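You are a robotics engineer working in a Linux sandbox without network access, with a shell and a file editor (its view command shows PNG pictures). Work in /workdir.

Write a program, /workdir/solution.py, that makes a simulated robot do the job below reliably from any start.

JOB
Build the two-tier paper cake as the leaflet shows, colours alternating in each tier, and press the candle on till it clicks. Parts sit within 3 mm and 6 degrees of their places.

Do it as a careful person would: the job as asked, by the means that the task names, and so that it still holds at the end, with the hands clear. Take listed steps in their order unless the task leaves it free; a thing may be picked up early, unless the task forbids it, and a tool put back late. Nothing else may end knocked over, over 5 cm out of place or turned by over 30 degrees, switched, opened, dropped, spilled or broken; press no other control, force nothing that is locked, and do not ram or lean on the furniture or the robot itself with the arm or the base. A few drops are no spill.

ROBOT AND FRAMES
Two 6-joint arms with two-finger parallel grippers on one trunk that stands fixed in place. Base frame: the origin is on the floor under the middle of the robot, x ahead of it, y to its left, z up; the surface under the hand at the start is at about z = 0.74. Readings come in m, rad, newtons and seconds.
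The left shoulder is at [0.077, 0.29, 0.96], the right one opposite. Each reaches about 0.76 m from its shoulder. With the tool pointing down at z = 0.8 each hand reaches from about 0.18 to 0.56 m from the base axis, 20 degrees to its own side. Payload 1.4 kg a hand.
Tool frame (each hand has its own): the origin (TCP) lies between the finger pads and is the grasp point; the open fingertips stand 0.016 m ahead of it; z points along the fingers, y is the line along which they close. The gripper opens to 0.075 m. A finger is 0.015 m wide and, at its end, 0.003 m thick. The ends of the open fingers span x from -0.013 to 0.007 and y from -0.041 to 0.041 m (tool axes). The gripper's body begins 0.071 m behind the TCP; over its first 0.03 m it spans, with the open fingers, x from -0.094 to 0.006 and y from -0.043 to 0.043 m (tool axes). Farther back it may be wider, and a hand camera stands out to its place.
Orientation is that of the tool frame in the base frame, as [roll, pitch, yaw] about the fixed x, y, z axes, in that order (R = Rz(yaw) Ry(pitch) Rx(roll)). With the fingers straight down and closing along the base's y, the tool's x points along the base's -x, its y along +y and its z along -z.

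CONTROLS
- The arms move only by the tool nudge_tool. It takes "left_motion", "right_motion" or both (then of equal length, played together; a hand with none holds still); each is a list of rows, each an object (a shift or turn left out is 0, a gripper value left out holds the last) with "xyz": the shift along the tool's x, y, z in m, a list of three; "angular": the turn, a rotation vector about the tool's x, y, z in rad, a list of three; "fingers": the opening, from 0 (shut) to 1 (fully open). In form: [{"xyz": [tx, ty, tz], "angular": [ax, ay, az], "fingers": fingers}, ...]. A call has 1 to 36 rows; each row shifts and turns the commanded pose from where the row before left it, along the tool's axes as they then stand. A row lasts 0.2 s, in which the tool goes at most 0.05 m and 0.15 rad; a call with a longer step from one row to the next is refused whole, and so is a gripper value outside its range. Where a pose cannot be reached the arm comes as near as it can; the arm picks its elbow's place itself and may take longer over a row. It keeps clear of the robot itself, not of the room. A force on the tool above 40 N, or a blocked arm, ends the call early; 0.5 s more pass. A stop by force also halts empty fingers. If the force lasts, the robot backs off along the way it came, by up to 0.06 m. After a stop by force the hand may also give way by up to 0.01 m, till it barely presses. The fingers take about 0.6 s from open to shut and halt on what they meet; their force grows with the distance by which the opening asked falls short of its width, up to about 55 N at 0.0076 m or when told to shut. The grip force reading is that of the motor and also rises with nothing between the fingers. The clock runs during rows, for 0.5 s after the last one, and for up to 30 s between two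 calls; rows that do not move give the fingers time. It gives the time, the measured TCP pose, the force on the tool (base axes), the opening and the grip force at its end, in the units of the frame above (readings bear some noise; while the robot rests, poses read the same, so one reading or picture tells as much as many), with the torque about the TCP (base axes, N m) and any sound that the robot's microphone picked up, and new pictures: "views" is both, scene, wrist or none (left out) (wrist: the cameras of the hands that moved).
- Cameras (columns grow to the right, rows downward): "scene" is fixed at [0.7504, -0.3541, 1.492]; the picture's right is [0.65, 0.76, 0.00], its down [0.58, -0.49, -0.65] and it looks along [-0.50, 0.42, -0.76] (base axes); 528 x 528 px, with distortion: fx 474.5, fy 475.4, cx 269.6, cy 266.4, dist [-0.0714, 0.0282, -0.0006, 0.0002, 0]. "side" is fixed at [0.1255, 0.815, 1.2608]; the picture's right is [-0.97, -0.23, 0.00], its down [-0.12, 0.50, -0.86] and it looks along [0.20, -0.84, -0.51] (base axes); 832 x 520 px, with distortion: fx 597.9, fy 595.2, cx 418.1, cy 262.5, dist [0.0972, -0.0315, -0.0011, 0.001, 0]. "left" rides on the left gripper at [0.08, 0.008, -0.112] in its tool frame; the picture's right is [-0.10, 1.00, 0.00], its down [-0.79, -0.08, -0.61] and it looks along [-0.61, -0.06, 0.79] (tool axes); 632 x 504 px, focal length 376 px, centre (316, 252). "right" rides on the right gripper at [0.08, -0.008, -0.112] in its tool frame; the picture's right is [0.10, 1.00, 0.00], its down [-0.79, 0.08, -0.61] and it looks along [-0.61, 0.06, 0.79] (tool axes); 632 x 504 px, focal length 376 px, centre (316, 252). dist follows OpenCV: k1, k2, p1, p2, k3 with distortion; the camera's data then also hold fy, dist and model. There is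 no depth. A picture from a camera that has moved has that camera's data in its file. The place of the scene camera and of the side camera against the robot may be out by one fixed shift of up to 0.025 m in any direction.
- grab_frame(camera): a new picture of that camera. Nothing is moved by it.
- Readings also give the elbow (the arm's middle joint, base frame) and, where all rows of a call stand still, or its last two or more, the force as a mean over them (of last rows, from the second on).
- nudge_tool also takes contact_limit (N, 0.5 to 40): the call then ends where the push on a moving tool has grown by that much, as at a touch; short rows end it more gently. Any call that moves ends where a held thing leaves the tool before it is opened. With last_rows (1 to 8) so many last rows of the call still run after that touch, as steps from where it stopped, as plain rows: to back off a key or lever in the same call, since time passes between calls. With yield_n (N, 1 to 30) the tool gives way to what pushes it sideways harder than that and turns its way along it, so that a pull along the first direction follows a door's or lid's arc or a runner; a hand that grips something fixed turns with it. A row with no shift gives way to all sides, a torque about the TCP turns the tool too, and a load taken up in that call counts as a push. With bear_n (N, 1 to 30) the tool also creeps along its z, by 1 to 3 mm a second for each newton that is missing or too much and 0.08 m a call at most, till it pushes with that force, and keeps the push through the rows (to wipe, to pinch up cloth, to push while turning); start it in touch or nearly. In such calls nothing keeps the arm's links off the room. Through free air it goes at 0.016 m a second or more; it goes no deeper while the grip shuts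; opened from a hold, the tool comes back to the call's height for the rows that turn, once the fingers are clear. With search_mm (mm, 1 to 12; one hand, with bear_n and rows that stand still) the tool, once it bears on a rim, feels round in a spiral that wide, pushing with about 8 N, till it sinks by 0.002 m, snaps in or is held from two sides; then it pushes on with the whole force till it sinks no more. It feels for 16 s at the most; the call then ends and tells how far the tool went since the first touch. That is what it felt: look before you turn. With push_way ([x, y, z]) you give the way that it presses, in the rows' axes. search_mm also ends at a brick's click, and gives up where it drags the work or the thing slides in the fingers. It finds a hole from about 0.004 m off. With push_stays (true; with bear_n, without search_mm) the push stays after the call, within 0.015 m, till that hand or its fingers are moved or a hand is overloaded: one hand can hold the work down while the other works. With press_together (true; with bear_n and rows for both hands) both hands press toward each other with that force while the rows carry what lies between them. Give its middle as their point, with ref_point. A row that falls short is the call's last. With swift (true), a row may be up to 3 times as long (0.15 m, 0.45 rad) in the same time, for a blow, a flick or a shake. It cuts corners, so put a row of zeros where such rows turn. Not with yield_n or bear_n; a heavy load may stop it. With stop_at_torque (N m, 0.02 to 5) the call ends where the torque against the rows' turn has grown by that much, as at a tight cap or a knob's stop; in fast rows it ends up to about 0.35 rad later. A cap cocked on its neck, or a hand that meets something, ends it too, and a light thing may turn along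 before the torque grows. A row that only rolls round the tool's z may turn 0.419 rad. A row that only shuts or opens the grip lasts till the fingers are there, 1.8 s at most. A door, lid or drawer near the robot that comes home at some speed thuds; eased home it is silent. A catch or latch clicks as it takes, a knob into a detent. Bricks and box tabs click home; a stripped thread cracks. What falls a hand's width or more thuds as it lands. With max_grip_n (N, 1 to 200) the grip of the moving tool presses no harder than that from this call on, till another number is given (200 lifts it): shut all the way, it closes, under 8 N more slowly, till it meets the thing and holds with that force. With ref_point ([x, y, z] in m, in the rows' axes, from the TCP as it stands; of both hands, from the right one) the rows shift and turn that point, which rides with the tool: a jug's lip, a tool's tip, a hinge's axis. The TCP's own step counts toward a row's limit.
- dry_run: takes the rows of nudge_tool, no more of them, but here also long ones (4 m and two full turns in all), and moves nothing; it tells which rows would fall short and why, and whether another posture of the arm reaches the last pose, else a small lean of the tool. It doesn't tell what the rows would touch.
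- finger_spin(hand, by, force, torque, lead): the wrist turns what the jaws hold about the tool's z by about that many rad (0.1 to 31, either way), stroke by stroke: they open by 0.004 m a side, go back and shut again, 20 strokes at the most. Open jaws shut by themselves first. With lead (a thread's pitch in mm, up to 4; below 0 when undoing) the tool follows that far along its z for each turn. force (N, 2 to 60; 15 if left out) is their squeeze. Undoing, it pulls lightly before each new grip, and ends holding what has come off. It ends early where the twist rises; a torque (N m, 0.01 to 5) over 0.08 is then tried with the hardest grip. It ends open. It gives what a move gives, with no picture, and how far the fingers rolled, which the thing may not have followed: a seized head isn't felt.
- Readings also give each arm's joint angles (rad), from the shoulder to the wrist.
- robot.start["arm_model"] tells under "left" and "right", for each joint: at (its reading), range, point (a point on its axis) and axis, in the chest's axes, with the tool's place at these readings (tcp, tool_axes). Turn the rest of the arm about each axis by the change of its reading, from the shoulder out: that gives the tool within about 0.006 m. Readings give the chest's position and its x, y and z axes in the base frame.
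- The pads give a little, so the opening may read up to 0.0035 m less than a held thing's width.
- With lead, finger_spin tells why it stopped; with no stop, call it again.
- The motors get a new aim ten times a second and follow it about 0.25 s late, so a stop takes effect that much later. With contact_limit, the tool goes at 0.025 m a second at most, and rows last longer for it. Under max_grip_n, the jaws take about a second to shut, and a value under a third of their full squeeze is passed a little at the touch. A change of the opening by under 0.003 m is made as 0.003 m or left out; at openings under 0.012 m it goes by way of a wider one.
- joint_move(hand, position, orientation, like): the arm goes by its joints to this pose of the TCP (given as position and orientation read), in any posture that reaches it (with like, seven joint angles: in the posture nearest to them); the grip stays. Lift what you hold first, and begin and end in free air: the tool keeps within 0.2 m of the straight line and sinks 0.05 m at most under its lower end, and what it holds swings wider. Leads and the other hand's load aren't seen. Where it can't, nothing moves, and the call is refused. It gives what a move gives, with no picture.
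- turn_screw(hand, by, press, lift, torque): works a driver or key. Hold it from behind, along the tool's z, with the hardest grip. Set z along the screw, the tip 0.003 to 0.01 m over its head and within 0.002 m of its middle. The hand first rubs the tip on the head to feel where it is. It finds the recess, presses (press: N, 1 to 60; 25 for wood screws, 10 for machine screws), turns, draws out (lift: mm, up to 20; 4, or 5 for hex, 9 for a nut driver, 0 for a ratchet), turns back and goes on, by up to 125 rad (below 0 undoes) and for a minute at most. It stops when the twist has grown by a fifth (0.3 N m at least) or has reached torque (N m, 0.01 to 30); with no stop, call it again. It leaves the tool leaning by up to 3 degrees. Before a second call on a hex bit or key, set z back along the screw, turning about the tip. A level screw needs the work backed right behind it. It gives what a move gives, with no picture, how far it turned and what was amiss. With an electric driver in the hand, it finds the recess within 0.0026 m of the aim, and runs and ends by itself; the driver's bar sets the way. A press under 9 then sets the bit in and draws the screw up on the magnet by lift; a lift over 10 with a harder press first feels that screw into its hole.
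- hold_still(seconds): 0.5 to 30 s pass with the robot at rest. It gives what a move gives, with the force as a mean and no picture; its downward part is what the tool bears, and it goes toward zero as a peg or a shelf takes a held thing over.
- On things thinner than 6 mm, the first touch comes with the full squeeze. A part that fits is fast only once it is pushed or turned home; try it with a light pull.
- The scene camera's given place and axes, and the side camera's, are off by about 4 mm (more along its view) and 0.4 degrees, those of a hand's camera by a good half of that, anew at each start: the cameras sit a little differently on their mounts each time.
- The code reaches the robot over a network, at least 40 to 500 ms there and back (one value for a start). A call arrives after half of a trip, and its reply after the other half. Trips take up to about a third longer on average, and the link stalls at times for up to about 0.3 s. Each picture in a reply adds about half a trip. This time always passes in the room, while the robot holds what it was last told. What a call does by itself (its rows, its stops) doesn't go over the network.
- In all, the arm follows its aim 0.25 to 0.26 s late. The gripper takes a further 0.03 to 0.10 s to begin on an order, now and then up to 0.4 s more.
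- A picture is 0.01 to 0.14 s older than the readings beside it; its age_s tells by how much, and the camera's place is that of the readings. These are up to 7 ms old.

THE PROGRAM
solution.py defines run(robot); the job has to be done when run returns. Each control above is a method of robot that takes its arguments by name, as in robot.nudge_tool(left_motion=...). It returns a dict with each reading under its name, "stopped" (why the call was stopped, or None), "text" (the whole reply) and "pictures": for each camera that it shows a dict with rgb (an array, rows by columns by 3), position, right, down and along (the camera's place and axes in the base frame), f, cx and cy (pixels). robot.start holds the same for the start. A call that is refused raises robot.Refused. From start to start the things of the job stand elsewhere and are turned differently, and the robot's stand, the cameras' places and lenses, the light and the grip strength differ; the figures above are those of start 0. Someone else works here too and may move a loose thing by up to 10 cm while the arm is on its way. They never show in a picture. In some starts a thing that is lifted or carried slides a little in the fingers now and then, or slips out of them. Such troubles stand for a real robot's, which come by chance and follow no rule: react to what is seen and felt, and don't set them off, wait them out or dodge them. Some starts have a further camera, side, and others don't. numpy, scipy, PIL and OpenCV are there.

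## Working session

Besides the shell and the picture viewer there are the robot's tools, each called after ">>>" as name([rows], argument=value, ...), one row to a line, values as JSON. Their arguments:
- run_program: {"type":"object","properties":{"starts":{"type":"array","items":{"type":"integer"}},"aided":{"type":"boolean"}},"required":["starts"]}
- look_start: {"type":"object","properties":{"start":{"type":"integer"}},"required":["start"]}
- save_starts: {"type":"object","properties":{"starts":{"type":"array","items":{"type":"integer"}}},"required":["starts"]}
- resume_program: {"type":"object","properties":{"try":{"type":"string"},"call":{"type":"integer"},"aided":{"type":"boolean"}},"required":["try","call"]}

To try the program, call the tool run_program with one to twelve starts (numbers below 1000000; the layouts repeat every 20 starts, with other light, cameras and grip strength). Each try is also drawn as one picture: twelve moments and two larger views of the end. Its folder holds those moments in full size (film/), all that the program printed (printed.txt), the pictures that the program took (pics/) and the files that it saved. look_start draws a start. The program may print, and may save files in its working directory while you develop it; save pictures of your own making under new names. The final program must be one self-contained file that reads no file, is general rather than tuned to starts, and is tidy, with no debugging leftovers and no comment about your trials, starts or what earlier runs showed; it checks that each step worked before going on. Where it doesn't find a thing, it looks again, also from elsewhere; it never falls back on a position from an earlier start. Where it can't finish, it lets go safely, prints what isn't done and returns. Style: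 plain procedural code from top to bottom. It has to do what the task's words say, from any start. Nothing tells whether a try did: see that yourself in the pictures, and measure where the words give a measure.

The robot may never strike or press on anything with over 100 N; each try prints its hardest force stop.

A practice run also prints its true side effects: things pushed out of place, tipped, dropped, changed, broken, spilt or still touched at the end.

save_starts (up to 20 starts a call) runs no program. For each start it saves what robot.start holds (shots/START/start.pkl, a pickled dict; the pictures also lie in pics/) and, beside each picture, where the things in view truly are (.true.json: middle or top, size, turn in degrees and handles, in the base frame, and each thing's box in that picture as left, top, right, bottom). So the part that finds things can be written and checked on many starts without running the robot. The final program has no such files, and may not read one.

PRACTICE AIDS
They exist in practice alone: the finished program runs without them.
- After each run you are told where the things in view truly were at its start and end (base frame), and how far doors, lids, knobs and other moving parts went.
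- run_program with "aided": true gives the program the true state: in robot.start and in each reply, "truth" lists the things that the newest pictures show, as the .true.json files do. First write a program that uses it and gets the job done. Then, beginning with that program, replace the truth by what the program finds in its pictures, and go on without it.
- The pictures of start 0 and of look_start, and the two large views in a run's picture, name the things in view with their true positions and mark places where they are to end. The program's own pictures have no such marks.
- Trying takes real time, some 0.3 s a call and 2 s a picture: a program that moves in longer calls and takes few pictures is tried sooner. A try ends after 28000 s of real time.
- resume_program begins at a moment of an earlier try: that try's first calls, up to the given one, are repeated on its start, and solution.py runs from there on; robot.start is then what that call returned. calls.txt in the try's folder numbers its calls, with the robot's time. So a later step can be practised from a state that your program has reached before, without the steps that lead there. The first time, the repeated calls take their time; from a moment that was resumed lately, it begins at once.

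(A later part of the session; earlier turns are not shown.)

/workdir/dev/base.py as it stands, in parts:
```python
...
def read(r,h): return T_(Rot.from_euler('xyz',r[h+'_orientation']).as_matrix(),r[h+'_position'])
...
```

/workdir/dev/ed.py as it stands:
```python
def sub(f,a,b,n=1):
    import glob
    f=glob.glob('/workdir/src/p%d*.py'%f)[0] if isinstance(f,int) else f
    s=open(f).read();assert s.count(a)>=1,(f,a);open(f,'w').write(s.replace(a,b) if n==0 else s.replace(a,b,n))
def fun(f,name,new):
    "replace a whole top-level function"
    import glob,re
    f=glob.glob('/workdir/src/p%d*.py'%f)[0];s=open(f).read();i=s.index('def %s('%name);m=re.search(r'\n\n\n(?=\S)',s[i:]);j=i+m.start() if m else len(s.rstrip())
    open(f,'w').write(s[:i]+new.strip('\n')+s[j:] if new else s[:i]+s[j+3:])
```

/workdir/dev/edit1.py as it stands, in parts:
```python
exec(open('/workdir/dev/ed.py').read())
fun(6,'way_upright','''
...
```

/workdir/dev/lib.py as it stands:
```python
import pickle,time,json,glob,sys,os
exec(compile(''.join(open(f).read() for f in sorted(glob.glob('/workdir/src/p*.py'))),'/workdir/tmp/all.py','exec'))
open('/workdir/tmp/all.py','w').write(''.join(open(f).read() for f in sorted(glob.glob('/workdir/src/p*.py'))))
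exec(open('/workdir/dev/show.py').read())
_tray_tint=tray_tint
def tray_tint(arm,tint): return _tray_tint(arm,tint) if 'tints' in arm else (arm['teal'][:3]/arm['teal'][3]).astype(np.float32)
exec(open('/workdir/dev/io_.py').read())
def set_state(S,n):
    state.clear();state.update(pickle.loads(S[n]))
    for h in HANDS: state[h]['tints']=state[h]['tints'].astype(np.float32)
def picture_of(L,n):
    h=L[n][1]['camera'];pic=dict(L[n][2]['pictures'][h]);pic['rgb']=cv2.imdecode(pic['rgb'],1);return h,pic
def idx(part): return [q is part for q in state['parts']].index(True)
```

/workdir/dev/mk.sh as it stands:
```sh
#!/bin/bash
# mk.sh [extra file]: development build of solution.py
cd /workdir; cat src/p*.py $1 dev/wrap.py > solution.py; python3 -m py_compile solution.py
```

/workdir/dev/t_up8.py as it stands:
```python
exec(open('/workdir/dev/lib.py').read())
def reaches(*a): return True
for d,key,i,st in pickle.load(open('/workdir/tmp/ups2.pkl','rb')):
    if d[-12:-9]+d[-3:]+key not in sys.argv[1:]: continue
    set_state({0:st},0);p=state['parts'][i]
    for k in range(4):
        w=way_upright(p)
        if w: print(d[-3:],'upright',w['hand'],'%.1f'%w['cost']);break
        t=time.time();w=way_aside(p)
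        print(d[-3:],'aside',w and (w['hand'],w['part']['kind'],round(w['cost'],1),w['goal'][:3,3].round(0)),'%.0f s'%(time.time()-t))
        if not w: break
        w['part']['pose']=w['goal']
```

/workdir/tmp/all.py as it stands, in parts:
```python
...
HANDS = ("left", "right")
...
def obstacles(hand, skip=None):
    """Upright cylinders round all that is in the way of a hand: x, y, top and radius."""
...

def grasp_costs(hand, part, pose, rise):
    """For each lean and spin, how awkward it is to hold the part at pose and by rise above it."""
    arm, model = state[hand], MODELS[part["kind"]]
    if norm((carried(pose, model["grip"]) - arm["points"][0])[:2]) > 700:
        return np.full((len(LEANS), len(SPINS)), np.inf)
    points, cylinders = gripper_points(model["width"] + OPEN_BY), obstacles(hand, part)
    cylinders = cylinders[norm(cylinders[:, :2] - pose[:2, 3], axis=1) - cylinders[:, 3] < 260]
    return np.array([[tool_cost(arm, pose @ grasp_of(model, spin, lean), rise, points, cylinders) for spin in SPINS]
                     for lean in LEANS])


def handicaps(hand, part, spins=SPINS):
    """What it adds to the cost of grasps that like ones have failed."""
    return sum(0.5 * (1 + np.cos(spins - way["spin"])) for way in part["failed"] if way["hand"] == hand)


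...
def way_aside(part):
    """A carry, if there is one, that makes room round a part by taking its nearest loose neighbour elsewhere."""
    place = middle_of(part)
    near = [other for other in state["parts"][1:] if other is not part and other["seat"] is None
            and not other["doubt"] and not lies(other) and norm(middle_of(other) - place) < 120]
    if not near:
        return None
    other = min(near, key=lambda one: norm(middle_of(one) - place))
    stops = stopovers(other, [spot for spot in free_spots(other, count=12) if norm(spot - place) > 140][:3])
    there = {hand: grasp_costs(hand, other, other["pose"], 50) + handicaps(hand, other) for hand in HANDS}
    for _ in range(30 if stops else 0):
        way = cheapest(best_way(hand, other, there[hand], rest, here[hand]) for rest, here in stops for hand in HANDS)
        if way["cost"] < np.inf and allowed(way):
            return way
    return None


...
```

```bash
cd /workdir && cat src/p5*.py
```

```text
# ---------------------------------------------------------------- moving

POINTING_DOWN = np.diag([-1.0, 1.0, -1.0])
PARKED = {"left": (250, 440, 960), "right": (250, -360, 960)}
FULL_GAP = 75.0
# The front edge (x, z) of the slab on which the arms stand, and of the box round it that the robot keeps out of.
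SLAB, KEEP_OUT = np.array([160.0, 865.0]), np.array([145.0, 880.0])


def tool_pose(place, yaw=0.0, lean=0.0):
    """The fingers point down, leaning away from the camera's side."""
    return frame(place, rotation(yaw * UP) @ rotation((0, -lean, 0)) @ POINTING_DOWN)


def within_range(hand, joints):
    limits = state[hand]["range"]
    return np.clip(joints, limits[:, 0] + 0.04, limits[:, 1] - 0.04)


def anchor(hand):
    """Give the arm a known aim at the place where it stands."""
    arm, robot = state[hand], state["robot"]
    arm["command"] = chain(arm, within_range(hand, joints_now(hand)) + arm["lead"])[0]
    try:
        state["reply"] = robot.joint_move(
            hand=hand, position=(arm["command"][:3, 3] / 1000).tolist(),
            orientation=Rotation.from_matrix(arm["command"][:3, :3]).as_euler("xyz").tolist())
    except robot.Refused:
        arm["command"] = read_pose(state["reply"], hand)


def rows_to(command, goal, reach=48.0, swing=0.145):
    """Rows of nudge_tool from one aim to another, rounded as the robot takes them, and the aim that they end at."""
    start, step, rows = command, inv(command) @ goal, []
    count = int(max(norm(step[:3, 3]) / reach, norm(rotation_vector(step)) / swing)) + 1
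    for i in range(count):
        step = inv(command) @ between(start, goal, (i + 1) / count)
        shift, turn = step[:3, 3].round(1), rotation_vector(step).round(4)
        rows.append({"xyz": (shift / 1000).tolist(), "angular": turn.tolist()})
        command = command @ frame(shift, turn)
    return rows, command


def drive(hand, aims, gap=None, **options):
    """Play joint aims, a row for each. False if the call was cut short; interrupted if the held part is gone."""
    arm, rows, held = state[hand], [], held_by(hand)
    for joints in aims:
        more, arm["command"] = rows_to(arm["command"], chain(arm, joints)[0])
        rows += more
    if gap is not None:
        rows[0]["fingers"] = min(gap / FULL_GAP, 1.0)
    for first in range(0, len(rows), 36):
        reply = state["reply"] = state["robot"].nudge_tool(**{hand + "_motion": rows[first:first + 36]}, **options)
        state["clicked"] |= "snap" in reply["text"] or "click" in reply["text"]
        short = reply["stopped"] or "out of reach" in reply["text"]
        if short:
            anchor(hand)
        if held and gap_now(hand) < 0.6 * MODELS[held["kind"]]["width"]:
            raise InterruptedError(f"the {held['kind']} part slipped out of the fingers")
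        if short:
            return False
    return True


def follow(hand, path, gap=None, free=True):
    """Lead the joints along a path, each aimed ahead by its friction, which moves in free air refine.

    The elbow goes down slowly: driven faster than it would sink, it hangs in its backlash, unseen by the readings.
    """
    arm, aims, last = state[hand], [], joints_now(hand)
    for joints in path:
        way = np.clip((joints - last) / 0.001, -1, 1)
        steps = np.linspace(last, joints, int(max(joints[2] - last[2], 0) / 0.06) + 2)[1:]
        aims += list(steps + arm["lead"] + friction_at(arm, joints) * way)
        last = joints
    done = drive(hand, aims + 2 * aims[-1:] + [last + arm["lead"]], gap)
    if done and free:
        lag = np.clip(last - joints_now(hand), -0.012, 0.012) * (abs(way) == 1)
        arm["lead"] = np.clip(arm["lead"] + 0.25 * lag, LEAD - 0.6 * FRICTION, LEAD + 0.6 * FRICTION)
        arm["friction"] = np.clip(arm["friction"] + 0.15 * lag * way, 0.6 * FRICTION, 1.4 * FRICTION)
    return done


def straight_path(hand, start, goal, step):
    count = int(max(norm(goal[:3, 3] - start[:3, 3]) / step, norm(rotation_vector(inv(start) @ goal)) / 0.08)) + 1
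    return [within_range(hand, joints_for(state[hand], between(start, goal, (i + 1) / count))[0]) for i in range(count)]


def glide(hand, goal, step=8.0, gap=None, free=True):
    return follow(hand, straight_path(hand, tool_now(hand), goal, step), gap, free)


def lift(hand, height):
    glide(hand, shifted(tool_now(hand), height * UP), 10)


def settle(hand, goal, point=NONE, level=0.6, upward=1.2):
    """Push the joints through their friction until a point of the tool is where goal has it."""
    arm, push = state[hand], np.zeros(6)
    for _ in range(7):
        joints = joints_now(hand)
        tool, twists = true_tool(arm, joints)
        miss = carried(goal, point) - carried(tool, point)
        turn = rotation_vector(goal @ inv(tool))
        error = within_range(hand, joints_for(arm, goal)[0]) - joints
        if abs(miss[2]) < upward and norm(turn) < 0.014 and norm(miss[:2]) < 2.5:
            if norm(miss[:2]) < level:
                return True
            slopes = (twists[:3] - skew(carried(tool, point)) @ twists[3:])[:2, 3:5]
            error = np.r_[0, 0, 0, np.linalg.solve(slopes.T @ slopes + 900 * np.eye(2), slopes.T @ miss[:2]), 0]
        error[abs(error) < 0.001] = 0
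        again = push * error > 0
        push = np.where(again, push + np.sign(error) * np.maximum(abs(error), 0.15 * FRICTION),
                        0.7 * friction_at(arm, joints) * np.sign(error))
        push = np.clip(push, -2.2 * FRICTION, 2.2 * FRICTION)
        rest = joints + arm["lead"] + error
        if not drive(hand, 3 * [rest + push] + [rest]):
            break
    return False


def press(hand, goal, point, forces):
    """Aim for goal and beyond, so that the soft joints push a point of the tool straight down with each force."""
    arm = state[hand]
    joints = within_range(hand, joints_for(arm, goal)[0])
    twists = true_tool(arm, joints)[1][:, :6]
    lifts = twists[2] - skew(carried(goal, point))[2] @ twists[3:]
    return drive(hand, [joints + arm["lead"] - lifts * force / STIFFNESS for force in forces])


def look(hand):
    """Take in a picture. If nothing in it is in its place, first let the arm come to rest."""
    robot = state["robot"]
    view = study(hand, robot.grab_frame(camera=hand)["pictures"][hand], False)
    if view is None:
        state["reply"] = robot.hold_still(seconds=1.5)
        view = study(hand, robot.grab_frame(camera=hand)["pictures"][hand])
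    return view


def look_holding(hand):
    follow_held(look(hand), held_by(hand))


def set_fingers(hand, gap, **options):
    return drive(hand, 6 * [model_joints(state[hand], state[hand]["command"])[0]], gap, **options)


def held_by(hand):
    return next((part for part in state["parts"] if part["hand"] == hand), None)


def obstacles(hand, skip=None):
    """Upright cylinders round all that is in the way of a hand: x, y, top and radius."""
    rows = [(0, 0, TRAY_HEIGHT - 6, 2000)] + [(*state[side]["points"][0, :2], 1020, 48) for side in HANDS]
    rows += [(*PARKED[side][:2], 1020, 90) for side in HANDS if hand not in (side, None)]
    for part in known_parts():
        model = MODELS[part["kind"]]
        if part is skip or part["hand"]:
            continue
        if lies(part):
            rows.append((*(middle_of(part) + model["size"] * UP), max(model["size"], 40)))
        else:
            rows += [(*carried(part["pose"], (x, 0, top)), radius) for x, radius, top in model["bulk"]]
    return np.array(rows)


def clearance(points, cylinders):
    """How far points stay from the cylinders and from the robot's own slab."""
    aside = norm(points[:, None, :2] - cylinders[:, :2], axis=2) - cylinders[:, 3]
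    return min(np.maximum(aside, points[:, None, 2] - cylinders[:, 2]).min(), (points[:, ::2] - SLAB).max(1).min())


def passes(hand, path):
    """Ask the robot whether its arm would stay clear of its own body along a path of joints."""
    arm, rows, command, last = state[hand], [], state[hand]["command"], joints_now(hand)
    for joints in path:
        for step in np.linspace(last, joints, int(abs(joints - last).max() / 0.8) + 2)[1:]:
            more, command = rows_to(command, chain(arm, step)[0], 1000, 3)
            rows += more
        last = joints
    try:
        return "meet" not in state["robot"].dry_run(**{hand + "_motion": rows})["text"]
    except state["robot"].Refused:
        return False


def route(hand, goal, points, bulge):
    """Joints that lead up, across and down to goal, as low as all that stands between allows."""
    arm, start, cylinders = state[hand], tool_now(hand), obstacles(hand)
    for height in max(start[2, 3], goal[2, 3]) + np.arange(0, 200, 10):
        tops = [shifted(pose, (bulge * (pose[0, 3] < 320), 0, height - pose[2, 3])) for pose in (start, goal)]
        a, b = (within_range(hand, joints_for(arm, pose)[0]) for pose in tops)
        count = int(max(norm(tops[0] - tops[1]) / 24, abs(b - a).max() / 0.085)) + 2
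        across = [a + (b - a) * share for share in (1 - np.cos(np.linspace(0, np.pi, count + 1)[1:])) / 2]
        if all(clearance(carried(true_tool(arm, joints)[0], points), cylinders) > 16 for joints in across):
            break
    corners = [shifted(pose, (height - pose[2, 3]) * UP) for pose in (start, goal)]
    legs = [(start, corners[0]), (corners[0], tops[0]), (tops[1], corners[1]), (corners[1], goal)]
    paths = [straight_path(hand, *leg, 15) if norm(leg[0] - leg[1]) > 1 else [] for leg in legs]
    return paths[0] + paths[1] + across + paths[2] + paths[3]


def travel(hand, goal, gap=None):
    """Go to goal over all obstacles, swinging wide where the robot's own body is in the way."""
    held, points = held_by(hand), gripper_points(gap or gap_now(hand))
    if held:
        points = np.vstack([points, carried(held["pose"], MODELS[held["kind"]]["edges"][::2, :3])])
    for bulge in (0, 40, 90):
        path = route(hand, goal, points, bulge)
        inner = [joints for joints in path[3:-2] if chain(state[hand], joints)[0][0, 3] < 320]
        if not inner or passes(hand, path[3:-2:len(path) // 20 + 1]):
            break
    return follow(hand, path, gap)


def park(hand):
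    travel(hand, tool_pose(PARKED[hand]))


def nearer_hand(place):
    return "left" if place[1] > -20 else "right"


def use(hand):
    """Take the other hand out of the way."""
    if state["working"] not in (hand, None):
        park(state["working"])
    state["working"] = hand
```

```bash
cd /workdir && python3 - <<'EOF'
exec(open('/workdir/dev/ed.py').read())
sub(6,'''def grasp_costs(hand, part, pose, rise):
    """For each lean and spin, how awkward it is to hold the part at pose and by rise above it."""''','''def grasp_costs(hand, part, pose, rise, share=1.0):
    """For each lean and spin, how awkward it is to hold the part at pose and by rise above it.

    With a share under 1, the obstacles count as that much narrower.
    """''')
sub(6,'''OPEN_BY), obstacles(hand, part)
    cylinders = cylinders[norm''','''OPEN_BY), obstacles(hand, part) * (1, 1, 1, share)
    cylinders = cylinders[norm''')
sub(6,'''    there = {hand: grasp_costs(hand, other, other["pose"], 50) + handicaps(hand, other) for hand in HANDS}
''','''    there = {hand: np.min([grasp_costs(hand, other, other["pose"], 50, share) + 20 * (1 - share)
                           for share in (1, 0.85, 0.7)], 0) + handicaps(hand, other) for hand in HANDS}
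''')
EOF
OMP_NUM_THREADS=1 python3 dev/t_up8.py 044358plan550 044372plan162 043346plan168 | cut -c1-200; cat src/p*.py | awk 'length>120'
```

```text
346 aside ('left', 'yellow', np.float64(0.2), array([369., 194., 745.])) 7 s
346 upright right 12.9
358 aside ('right', 'candle', np.float64(3.5), array([270., -70., 745.])) 3 s
358 upright right 11.0
372 aside ('right', 'candle', np.float64(4.9), array([300.,   0., 745.])) 2 s
372 aside ('left', 'yellow', np.float64(0.3), array([336., 231., 745.])) 9 s
372 aside None 0 s
```

```bash
cd /workdir && cp -r src tmp/src_v12a && bash dev/mk.sh dev/x_toss.py
```

```text
(no output)
```

>>> run_program(starts=[380,381,383,385,386,389,392,397], aided=true)

```text
start 380: the program ran to its end; ended at 3158 s after 1491 calls; force stops 0; side effects: none; picture: runs/045_start380/film.png
truly, at the start (base frame, m): gold cake drum middle [0.27, 0.071, 0.804], turned 4.0 degrees; large pink cake wedge middle [0.211, 0.233, 0.772], turned 1.0 degrees; large brown cake wedge middle [0.213, 0.313, 0.772], turned -179.0 degrees; large pink cake wedge middle [0.307, 0.315, 0.772], turned 1.0 degrees; large brown cake wedge middle [0.208, 0.393, 0.772], turned 1.0 degrees; large pink cake wedge middle [0.309, 0.395, 0.772], turned -179.0 degrees; large brown cake wedge middle [0.312, 0.235, 0.772], turned -179.0 degrees; large pink cake wedge middle [0.407, 0.237, 0.772], turned 1.0 degrees; large brown cake wedge middle [0.409, 0.318, 0.772], turned -179.0 degrees; small tier board middle [0.389, -0.231, 0.778], turned -89.0 degrees; small yellow cake wedge middle [0.215, -0.107, 0.768], turned 10.0 degrees; small white cake wedge middle [0.217, -0.186, 0.768], turned -6.0 degrees; small yellow cake wedge middle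 [0.285, -0.105, 0.768], turned -10.0 degrees; small white cake wedge middle [0.219, -0.267, 0.768], turned 7.0 degrees; small yellow cake wedge middle [0.289, -0.266, 0.768], turned 13.0 degrees; small white cake wedge middle [0.287, -0.185, 0.768], turned -3.0 degrees
truly, at the end (base frame, m): gold cake drum middle [0.271, 0.07, 0.804], turned 4.0 degrees; large pink cake wedge middle [0.22, 0.07, 0.784], turned -179.0 degrees; large brown cake wedge middle [0.236, 0.035, 0.784], turned -135.0 degrees; large pink cake wedge middle [0.271, 0.021, 0.784], turned -90.0 degrees; large brown cake wedge middle [0.306, 0.106, 0.784], turned 45.0 degrees; large pink cake wedge middle [0.272, 0.121, 0.784], turned 90.0 degrees; large brown cake wedge middle [0.306, 0.035, 0.784], turned -45.0 degrees; large pink cake wedge middle [0.32, 0.071, 0.784], turned 1.0 degrees; large brown cake wedge middle [0.236, 0.105, 0.784], turned 134.0 degrees; small tier board middle [0.271, 0.071, 0.823], turned -152.0 degrees; small yellow cake wedge middle [0.299, 0.086, 0.824], turned 27.0 degrees; small white cake wedge middle [0.243, 0.057, 0.824], turned -153.0 degrees; small yellow cake wedge middle [0.269, 0.039, 0.824], turned -93.0 degrees; small white cake wedge middle [0.298, 0.055, 0.824], turned -32.0 degrees; small yellow cake wedge middle [0.243, 0.088, 0.824], turned 148.0 degrees; small white cake wedge middle [0.271, 0.102, 0.824], turned 88.0 degrees
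tossed pink
the pink part slipped out of the fingers
tossed brown
tossed yellow
The cake is built and the candle is on.
calls 1491 cpu 404 MB 255

start 381: the program ran to its end; ended at 1762 s after 758 calls; force stops 0; side effects: none; picture: runs/045_start381/film.png
truly, at the start (base frame, m): gold cake drum middle [0.437, 0.167, 0.804], turned -114.0 degrees; large pink cake wedge middle [0.33, 0.342, 0.772], turned -2.0 degrees; large brown cake wedge middle [0.335, 0.422, 0.772], turned 178.0 degrees; large pink cake wedge middle [0.43, 0.419, 0.772], turned -2.0 degrees; large brown cake wedge middle [0.335, 0.502, 0.772], turned -2.0 degrees; large pink cake wedge middle [0.436, 0.499, 0.772], turned 178.0 degrees; large brown cake wedge middle [0.431, 0.339, 0.772], turned 178.0 degrees; large pink cake wedge middle [0.526, 0.336, 0.772], turned -2.0 degrees; large brown cake wedge middle [0.531, 0.416, 0.772], turned 178.0 degrees; small tier board middle [0.502, -0.157, 0.778], turned -49.0 degrees; small yellow cake wedge middle [0.317, 0.002, 0.768], turned 7.0 degrees; small white cake wedge middle [0.314, -0.078, 0.768], turned -9.0 degrees; small yellow cake wedge middle [0.387, 0.0, 0.768], turned -13.0 degrees; small white cake wedge middle [0.312, -0.158, 0.768], turned 4.0 degrees; small yellow cake wedge middle [0.382, -0.161, 0.768], turned 10.0 degrees; small white cake wedge middle [0.37, -0.308, 0.763], turned 79.0 degrees
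truly, at the end (base frame, m): gold cake drum middle [0.437, 0.168, 0.804], turned -114.0 degrees; large pink cake wedge middle [0.436, 0.119, 0.784], turned -92.0 degrees; large brown cake wedge middle [0.473, 0.201, 0.784], turned 43.0 degrees; large pink cake wedge middle [0.486, 0.166, 0.784], turned -2.0 degrees; large brown cake wedge middle [0.402, 0.134, 0.784], turned -137.0 degrees; large pink cake wedge middle [0.439, 0.217, 0.784], turned 88.0 degrees; large brown cake wedge middle [0.471, 0.131, 0.784], turned -47.0 degrees; large pink cake wedge middle [0.388, 0.169, 0.784], turned 177.0 degrees; large brown cake wedge middle [0.404, 0.204, 0.784], turned 133.0 degrees; small tier board middle [0.437, 0.168, 0.823], turned 41.0 degrees; small yellow cake wedge middle [0.41, 0.184, 0.824], turned 151.0 degrees; small white cake wedge middle [0.438, 0.199, 0.824], turned 90.0 degrees; small yellow cake wedge middle [0.438, 0.137, 0.824], turned -90.0 degrees; small white cake wedge middle [0.465, 0.152, 0.824], turned -31.0 degrees; small yellow cake wedge middle [0.465, 0.183, 0.824], turned 30.0 degrees; small white cake wedge middle [0.41, 0.152, 0.824], turned -150.0 degrees
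tossed pink
tossed brown
tossed yellow
The cake is built and the candle is on.
calls 758 cpu 197 MB 255

start 383: the program ran to its end; ended at 1457 s after 750 calls; force stops 0; side effects: none; picture: runs/045_start383/film.png
truly, at the start (base frame, m): gold cake drum middle [0.384, 0.112, 0.804], turned -88.0 degrees; large pink cake wedge middle [0.258, 0.276, 0.772], turned 2.0 degrees; large brown cake wedge middle [0.258, 0.356, 0.772], turned -178.0 degrees; large pink cake wedge middle [0.353, 0.359, 0.772], turned 2.0 degrees; large brown cake wedge middle [0.252, 0.436, 0.772], turned 2.0 degrees; large pink cake wedge middle [0.353, 0.439, 0.772], turned -178.0 degrees; large brown cake wedge middle [0.359, 0.28, 0.772], turned -178.0 degrees; large pink cake wedge middle [0.454, 0.283, 0.772], turned 2.0 degrees; large brown cake wedge middle [0.454, 0.363, 0.772], turned -178.0 degrees; small tier board middle [0.443, -0.186, 0.778], turned -88.0 degrees; small yellow cake wedge middle [0.268, -0.065, 0.768], turned 11.0 degrees; small white cake wedge middle [0.27, -0.144, 0.768], turned -5.0 degrees; small yellow cake wedge middle [0.337, -0.061, 0.768], turned -9.0 degrees; small white cake wedge middle [0.274, -0.224, 0.768], turned 8.0 degrees; small yellow cake wedge middle [0.344, -0.222, 0.768], turned 14.0 degrees; small white cake wedge middle [0.34, -0.141, 0.768], turned -2.0 degrees
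truly, at the end (base frame, m): gold cake drum middle [0.384, 0.112, 0.804], turned -88.0 degrees; large pink cake wedge middle [0.383, 0.162, 0.784], turned 91.0 degrees; large brown cake wedge middle [0.349, 0.146, 0.784], turned 136.0 degrees; large pink cake wedge middle [0.433, 0.114, 0.784], turned 1.0 degrees; large brown cake wedge middle [0.418, 0.148, 0.784], turned 46.0 degrees; large pink cake wedge middle [0.334, 0.112, 0.784], turned -179.0 degrees; large brown cake wedge middle [0.35, 0.078, 0.784], turned -134.0 degrees; large pink cake wedge middle [0.385, 0.063, 0.784], turned -89.0 degrees; large brown cake wedge middle [0.419, 0.079, 0.784], turned -43.0 degrees; small tier board middle [0.383, 0.113, 0.823], turned -43.0 degrees; small yellow cake wedge middle [0.41, 0.129, 0.824], turned 30.0 degrees; small white cake wedge middle [0.411, 0.097, 0.824], turned -29.0 degrees; small yellow cake wedge middle [0.355, 0.128, 0.824], turned 150.0 degrees; small white cake wedge middle [0.358, 0.096, 0.824], turned -149.0 degrees; small yellow cake wedge middle [0.385, 0.081, 0.824], turned -89.0 degrees; small white cake wedge middle [0.383, 0.143, 0.824], turned 90.0 degrees
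tossed pink
tossed brown
tossed yellow
The cake is built and the candle is on.
calls 750 cpu 160 MB 251

start 385: the program ran to its end; ended at 689 s after 255 calls; force stops 0; side effects: none; picture: runs/045_start385/film.png
truly, at the start (base frame, m): gold cake drum middle [0.384, 0.175, 0.804], turned -17.0 degrees; large pink cake wedge middle [0.298, 0.342, 0.772], turned 2.0 degrees; large brown cake wedge middle [0.298, 0.422, 0.772], turned -178.0 degrees; large pink cake wedge middle [0.393, 0.426, 0.772], turned 2.0 degrees; large brown cake wedge middle [0.292, 0.502, 0.772], turned 2.0 degrees; large pink cake wedge middle [0.393, 0.506, 0.772], turned -178.0 degrees; large brown cake wedge middle [0.399, 0.346, 0.772], turned -178.0 degrees; large pink cake wedge middle [0.494, 0.35, 0.772], turned 2.0 degrees; large brown cake wedge middle [0.494, 0.43, 0.772], turned -178.0 degrees; small tier board middle [0.5, -0.133, 0.778], turned -11.0 degrees; small yellow cake wedge middle [0.309, 0.002, 0.768], turned 11.0 degrees; small white cake wedge middle [0.312, -0.078, 0.768], turned -5.0 degrees; small yellow cake wedge middle [0.379, 0.005, 0.768], turned -9.0 degrees; small white cake wedge middle [0.315, -0.158, 0.768], turned 8.0 degrees; small yellow cake wedge middle [0.385, -0.156, 0.768], turned 14.0 degrees; small white cake wedge middle [0.382, -0.075, 0.768], turned -2.0 degrees
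truly, at the end (base frame, m): gold cake drum middle [0.384, 0.175, 0.804], turned -17.0 degrees; large pink cake wedge middle [0.488, 0.262, 0.769], turned -143.0 degrees; large brown cake wedge middle [0.298, 0.422, 0.772], turned -178.0 degrees; large pink cake wedge middle [0.38, 0.224, 0.784], turned 93.0 degrees; large brown cake wedge middle [0.292, 0.502, 0.772], turned 2.0 degrees; large pink cake wedge middle [0.333, 0.173, 0.784], turned -178.0 degrees; large brown cake wedge middle [0.399, 0.346, 0.772], turned -178.0 degrees; large pink cake wedge middle [0.387, 0.126, 0.784], turned -87.0 degrees; large brown cake wedge middle [0.494, 0.43, 0.772], turned -178.0 degrees; small tier board middle [0.5, -0.133, 0.778], turned -11.0 degrees; small yellow cake wedge middle [0.309, 0.002, 0.768], turned 11.0 degrees; small white cake wedge middle [0.312, -0.078, 0.768], turned -5.0 degrees; small yellow cake wedge middle [0.379, 0.005, 0.768], turned -9.0 degrees; small white cake wedge middle [0.315, -0.158, 0.768], turned 8.0 degrees; small yellow cake wedge middle [0.385, -0.156, 0.768], turned 14.0 degrees; small white cake wedge middle [0.382, -0.075, 0.768], turned -2.0 degrees
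tossed pink
Not done, as the pink part could not be set in its place. Not on the cake: pink, brown, brown, brown, brown, board, yellow, yellow, yellow, white, white, white, candle.
calls 255 cpu 125 MB 254

start 386: the program ran to its end; ended at 4958 s after 1925 calls; force stops 0; side effects: none; picture: runs/045_start386/film.png
truly, at the start (base frame, m): gold cake drum middle [0.441, 0.109, 0.804], turned -107.0 degrees; large pink cake wedge middle [0.373, 0.281, 0.772], turned -1.0 degrees; large brown cake wedge middle [0.377, 0.361, 0.772], turned 179.0 degrees; large pink cake wedge middle [0.472, 0.36, 0.772], turned -1.0 degrees; large brown cake wedge middle [0.375, 0.441, 0.772], turned -1.0 degrees; large pink cake wedge middle [0.476, 0.44, 0.772], turned 179.0 degrees; large brown cake wedge middle [0.475, 0.28, 0.772], turned 179.0 degrees; large pink cake wedge middle [0.569, 0.279, 0.772], turned -1.0 degrees; large brown cake wedge middle [0.573, 0.359, 0.772], turned 179.0 degrees; small tier board middle [0.536, -0.188, 0.778], turned -91.0 degrees; small yellow cake wedge middle [0.367, -0.059, 0.768], turned 8.0 degrees; small white cake wedge middle [0.366, -0.138, 0.768], turned -8.0 degrees; small yellow cake wedge middle [0.437, -0.059, 0.768], turned -12.0 degrees; small white cake wedge middle [0.365, -0.219, 0.768], turned 5.0 degrees; small yellow cake wedge middle [0.435, -0.254, 0.768], turned -80.0 degrees; small white cake wedge middle [0.436, -0.139, 0.768], turned -5.0 degrees
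truly, at the end (base frame, m): gold cake drum middle [0.441, 0.109, 0.804], turned -107.0 degrees; large pink cake wedge middle [0.391, 0.108, 0.784], turned -180.0 degrees; large brown cake wedge middle [0.475, 0.144, 0.784], turned 46.0 degrees; large pink cake wedge middle [0.442, 0.058, 0.784], turned -89.0 degrees; large brown cake wedge middle [0.407, 0.073, 0.784], turned -134.0 degrees; large pink cake wedge middle [0.44, 0.158, 0.784], turned 91.0 degrees; large brown cake wedge middle [0.363, 0.245, 0.781], turned 51.0 degrees; large pink cake wedge middle [0.491, 0.109, 0.784], turned 1.0 degrees; large brown cake wedge middle [0.405, 0.143, 0.784], turned 137.0 degrees; small tier board middle [0.536, -0.188, 0.778], turned -91.0 degrees; small yellow cake wedge middle [0.367, -0.059, 0.768], turned 8.0 degrees; small white cake wedge middle [0.366, -0.138, 0.768], turned -8.0 degrees; small yellow cake wedge middle [0.437, -0.059, 0.768], turned -12.0 degrees; small white cake wedge middle [0.365, -0.219, 0.768], turned 5.0 degrees; small yellow cake wedge middle [0.435, -0.254, 0.768], turned -80.0 degrees; small white cake wedge middle [0.436, -0.139, 0.768], turned -5.0 degrees
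tossed pink
the brown part slipped out of the fingers
Not done, as the brown part could not be set in its place. Not on the cake: brown, board, yellow, yellow, yellow, white, white, white, candle.
calls 1925 cpu 745 MB 265

start 389: the program ran to its end; ended at 1363 s after 663 calls; force stops 0; side effects: none; picture: runs/045_start389/film.png
truly, at the start (base frame, m): gold cake drum middle [0.438, -0.029, 0.804], turned -88.0 degrees; large pink cake wedge middle [0.313, 0.135, 0.772], turned 2.0 degrees; large brown cake wedge middle [0.314, 0.215, 0.772], turned -178.0 degrees; large pink cake wedge middle [0.408, 0.218, 0.772], turned 2.0 degrees; large brown cake wedge middle [0.308, 0.295, 0.772], turned 2.0 degrees; large pink cake wedge middle [0.409, 0.298, 0.772], turned -178.0 degrees; large brown cake wedge middle [0.414, 0.138, 0.772], turned -178.0 degrees; large pink cake wedge middle [0.509, 0.142, 0.772], turned 2.0 degrees; large brown cake wedge middle [0.51, 0.222, 0.772], turned -178.0 degrees; small tier board middle [0.496, -0.327, 0.778], turned -88.0 degrees; small yellow cake wedge middle [0.321, -0.205, 0.768], turned 11.0 degrees; small white cake wedge middle [0.324, -0.285, 0.768], turned -5.0 degrees; small yellow cake wedge middle [0.391, -0.202, 0.768], turned -9.0 degrees; small white cake wedge middle [0.327, -0.365, 0.768], turned 8.0 degrees; small yellow cake wedge middle [0.397, -0.363, 0.768], turned 14.0 degrees; small white cake wedge middle [0.394, -0.282, 0.768], turned -2.0 degrees
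truly, at the end (base frame, m): gold cake drum middle [0.438, -0.029, 0.804], turned -88.0 degrees; large pink cake wedge middle [0.439, -0.078, 0.784], turned -88.0 degrees; large brown cake wedge middle [0.474, -0.062, 0.784], turned -44.0 degrees; large pink cake wedge middle [0.435, 0.02, 0.784], turned 92.0 degrees; large brown cake wedge middle [0.472, 0.007, 0.784], turned 47.0 degrees; large pink cake wedge middle [0.488, -0.027, 0.784], turned 1.0 degrees; large brown cake wedge middle [0.404, -0.064, 0.784], turned -134.0 degrees; large pink cake wedge middle [0.389, -0.03, 0.784], turned -179.0 degrees; large brown cake wedge middle [0.401, 0.006, 0.784], turned 137.0 degrees; small tier board middle [0.438, -0.029, 0.823], turned 126.0 degrees; small yellow cake wedge middle [0.408, -0.015, 0.824], turned 153.0 degrees; small white cake wedge middle [0.436, 0.002, 0.824], turned 93.0 degrees; small yellow cake wedge middle [0.439, -0.06, 0.824], turned -87.0 degrees; small white cake wedge middle [0.412, -0.046, 0.824], turned -147.0 degrees; small yellow cake wedge middle [0.465, -0.011, 0.824], turned 33.0 degrees; small white cake wedge middle [0.465, -0.042, 0.824], turned -26.0 degrees
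tossed pink
tossed brown
tossed yellow
The cake is built and the candle is on.
calls 663 cpu 143 MB 247

start 392: the program ran to its end; ended at 1239 s after 537 calls; force stops 0; side effects: none; picture: runs/045_start392/film.png
truly, at the start (base frame, m): gold cake drum middle [0.447, 0.093, 0.804], turned -90.0 degrees; large pink cake wedge middle [0.327, 0.261, 0.772], turned 0.0 degrees; large brown cake wedge middle [0.33, 0.341, 0.772], turned -180.0 degrees; large pink cake wedge middle [0.425, 0.341, 0.772], turned 0.0 degrees; large brown cake wedge middle [0.326, 0.421, 0.772], turned 0.0 degrees; large pink cake wedge middle [0.428, 0.421, 0.772], turned -180.0 degrees; large brown cake wedge middle [0.428, 0.261, 0.772], turned -180.0 degrees; large pink cake wedge middle [0.523, 0.261, 0.772], turned 0.0 degrees; large brown cake wedge middle [0.526, 0.341, 0.772], turned -180.0 degrees; small tier board middle [0.519, -0.245, 0.777], turned -32.0 degrees; small yellow cake wedge middle [0.325, -0.08, 0.768], turned 9.0 degrees; small white cake wedge middle [0.325, -0.159, 0.768], turned -7.0 degrees; small yellow cake wedge middle [0.395, -0.078, 0.768], turned -11.0 degrees; small white cake wedge middle [0.326, -0.24, 0.768], turned 6.0 degrees; small yellow cake wedge middle [0.396, -0.24, 0.768], turned 12.0 degrees; small white cake wedge middle [0.395, -0.159, 0.768], turned -4.0 degrees
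truly, at the end (base frame, m): gold cake drum middle [0.447, 0.093, 0.804], turned -90.0 degrees; large pink cake wedge middle [0.449, 0.044, 0.784], turned -88.0 degrees; large brown cake wedge middle [0.535, 0.4, 0.766], turned 158.0 degrees; large pink cake wedge middle [0.398, 0.092, 0.784], turned -177.0 degrees; large brown cake wedge middle [0.413, 0.058, 0.784], turned -132.0 degrees; large pink cake wedge middle [0.496, 0.094, 0.784], turned 2.0 degrees; large brown cake wedge middle [0.41, 0.128, 0.784], turned 137.0 degrees; large pink cake wedge middle [0.446, 0.142, 0.784], turned 91.0 degrees; large brown cake wedge middle [0.48, 0.129, 0.784], turned 46.0 degrees; small tier board middle [0.519, -0.245, 0.777], turned -32.0 degrees; small yellow cake wedge middle [0.325, -0.08, 0.768], turned 9.0 degrees; small white cake wedge middle [0.325, -0.159, 0.768], turned -7.0 degrees; small yellow cake wedge middle [0.395, -0.078, 0.768], turned -11.0 degrees; small white cake wedge middle [0.326, -0.24, 0.768], turned 6.0 degrees; small yellow cake wedge middle [0.396, -0.24, 0.768], turned 12.0 degrees; small white cake wedge middle [0.395, -0.159, 0.768], turned -4.0 degrees
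tossed pink
tossed brown
Not done, as the brown part was not found. Not on the cake: brown, board, yellow, yellow, yellow, white, white, white, candle.
calls 537 cpu 147 MB 257

start 397: the program ran to its end; ended at 1467 s after 670 calls; force stops 0; side effects: none; picture: runs/045_start397/film.png
truly, at the start (base frame, m): gold cake drum middle [0.4, 0.119, 0.804], turned -92.0 degrees; large pink cake wedge middle [0.285, 0.291, 0.772], turned -2.0 degrees; large brown cake wedge middle [0.291, 0.371, 0.772], turned 178.0 degrees; large pink cake wedge middle [0.386, 0.368, 0.772], turned -2.0 degrees; large brown cake wedge middle [0.29, 0.451, 0.772], turned -2.0 degrees; large pink cake wedge middle [0.392, 0.448, 0.772], turned 178.0 degrees; large brown cake wedge middle [0.387, 0.288, 0.772], turned 178.0 degrees; large pink cake wedge middle [0.481, 0.285, 0.772], turned -2.0 degrees; large brown cake wedge middle [0.487, 0.365, 0.772], turned 178.0 degrees; small tier board middle [0.465, -0.207, 0.778], turned 68.0 degrees; small yellow cake wedge middle [0.271, -0.049, 0.768], turned 7.0 degrees; small white cake wedge middle [0.269, -0.128, 0.768], turned -9.0 degrees; small yellow cake wedge middle [0.341, -0.05, 0.768], turned -13.0 degrees; small white cake wedge middle [0.266, -0.209, 0.768], turned 4.0 degrees; small yellow cake wedge middle [0.336, -0.211, 0.768], turned 10.0 degrees; small white cake wedge middle [0.339, -0.131, 0.768], turned -6.0 degrees
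truly, at the end (base frame, m): gold cake drum middle [0.4, 0.119, 0.804], turned -92.0 degrees; large pink cake wedge middle [0.398, 0.07, 0.784], turned -92.0 degrees; large brown cake wedge middle [0.433, 0.083, 0.784], turned -46.0 degrees; large pink cake wedge middle [0.449, 0.118, 0.784], turned -1.0 degrees; large brown cake wedge middle [0.364, 0.086, 0.784], turned -136.0 degrees; large pink cake wedge middle [0.35, 0.12, 0.784], turned 179.0 degrees; large brown cake wedge middle [0.365, 0.155, 0.784], turned 134.0 degrees; large pink cake wedge middle [0.4, 0.168, 0.784], turned 89.0 degrees; large brown cake wedge middle [0.434, 0.154, 0.784], turned 44.0 degrees; small tier board middle [0.4, 0.12, 0.823], turned 158.0 degrees; small yellow cake wedge middle [0.373, 0.136, 0.824], turned 149.0 degrees; small white cake wedge middle [0.4, 0.151, 0.824], turned 88.0 degrees; small yellow cake wedge middle [0.427, 0.136, 0.824], turned 28.0 degrees; small white cake wedge middle [0.373, 0.104, 0.824], turned -151.0 degrees; small yellow cake wedge middle [0.4, 0.089, 0.824], turned -91.0 degrees; small white cake wedge middle [0.427, 0.104, 0.824], turned -31.0 degrees
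tossed pink
tossed brown
tossed yellow
The cake is built and the candle is on.
calls 670 cpu 130 MB 235
```

```bash
cd /workdir && grep -nE "PLAN|PICK|ROUND|FOUND|UPRIGHT|ASIDE|TOSS|ATTITUDE|!!" runs/045_start386/trace.txt | sed -n 18,75p | cut -c1-170
```

```text
214: 224  483.2 NOTFOUND None cpu 8.8
255: 280  607.8 ROUND 5 [378.11 156.88 764.85]
264: 288  633.2 ATTITUDE score 0.35
265: 288  633.2 NOTFOUND None cpu 7.9
266: 288  633.2 ROUND 5 [378.78 156.75 764.85]
275: 296  663.5 ATTITUDE score 0.35
276: 296  663.5 NOTFOUND None cpu 7.7
317: 352  810.0 ROUND 5 [378.11 156.88 764.85]
326: 360  837.1 ATTITUDE score 0.32
327: 360  837.1 NOTFOUND None cpu 7.9
328: 360  837.1 ROUND 5 [378.78 156.75 764.85]
337: 368  867.4 ATTITUDE score 0.35
338: 368  867.4 NOTFOUND None cpu 7.9
377: 421 1001.2 PLAN left brown#7 seat 225 lean 9 spin 0 cost 0.27  cpu 1.8
388: 431 1022.9 PICK True gap 19.2 6.5
407: 453 1071.7 ROUND 5 [378.99 157.99 764.85]
416: 461 1098.5 ATTITUDE score 0.48
417: 461 1098.5 NOTFOUND None cpu 7.5
458: 517 1220.8 ROUND 5 [378.99 157.99 764.85]
467: 525 1246.2 ATTITUDE score 0.47
468: 525 1246.2 NOTFOUND None cpu 7.5
469: 525 1246.2 ROUND 5 [378.78 156.75 764.85]
478: 533 1276.2 ATTITUDE score 0.45
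479: 533 1276.2 NOTFOUND None cpu 8.1
520: 589 1422.2 ROUND 5 [378.99 157.99 764.85]
529: 597 1449.2 ATTITUDE score 0.49
530: 597 1449.2 NOTFOUND None cpu 8.3
531: 597 1449.2 ROUND 5 [378.78 156.75 764.85]
540: 605 1480.0 ATTITUDE score 0.45
541: 605 1480.0 NOTFOUND None cpu 8.4
580: 659 1615.7 PLAN left brown#6 seat 45 lean -9 spin 285 cost 0.40  cpu 1.4
591: 670 1641.0 PICK True gap 19.2 6.5
609: 692 1685.0 ROUND 5 [379.2  157.3  764.85]
618: 700 1711.6 ATTITUDE score 0.47
619: 700 1711.6 NOTFOUND None cpu 8.4
660: 754 1834.6 ROUND 5 [379.2  157.3  764.85]
669: 762 1860.1 ATTITUDE score 0.48
670: 762 1860.1 NOTFOUND None cpu 8.0
671: 762 1860.1 ROUND 5 [378.78 156.75 764.85]
680: 770 1890.5 ATTITUDE score 0.46
681: 770 1890.5 NOTFOUND None cpu 7.9
722: 826 2035.9 ROUND 5 [379.2  157.3  764.85]
731: 834 2062.8 ATTITUDE score 0.47
732: 834 2062.8 NOTFOUND None cpu 7.6
733: 834 2062.8 ROUND 5 [378.78 156.75 764.85]
742: 842 2092.9 ATTITUDE score 0.46
743: 842 2092.9 NOTFOUND None cpu 7.9
782: 896 2228.0 PLAN left brown#8 seat 135 lean -9 spin 165 cost 0.41  cpu 0.9
793: 911 2257.6 PICK True gap 18.6 9.7
811: 927 2292.9 ROUND 5 [379.27 157.56 764.85]
820: 935 2319.4 ATTITUDE score 0.57
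821: 935 2319.4 NOTFOUND None cpu 8.5
862: 990 2442.6 ROUND 5 [379.27 157.56 764.85]
871: 998 2468.2 ATTITUDE score 0.57
872: 998 2468.2 NOTFOUND None cpu 8.7
873: 998 2468.2 ROUND 5 [378.78 156.75 764.85]
882:1006 2499.8 ATTITUDE score 0.58
883:1006 2499.8 FOUND None [390. 145. 826.] tilt 170 down [0.14 0.11 0.98] cpu 8.8
```

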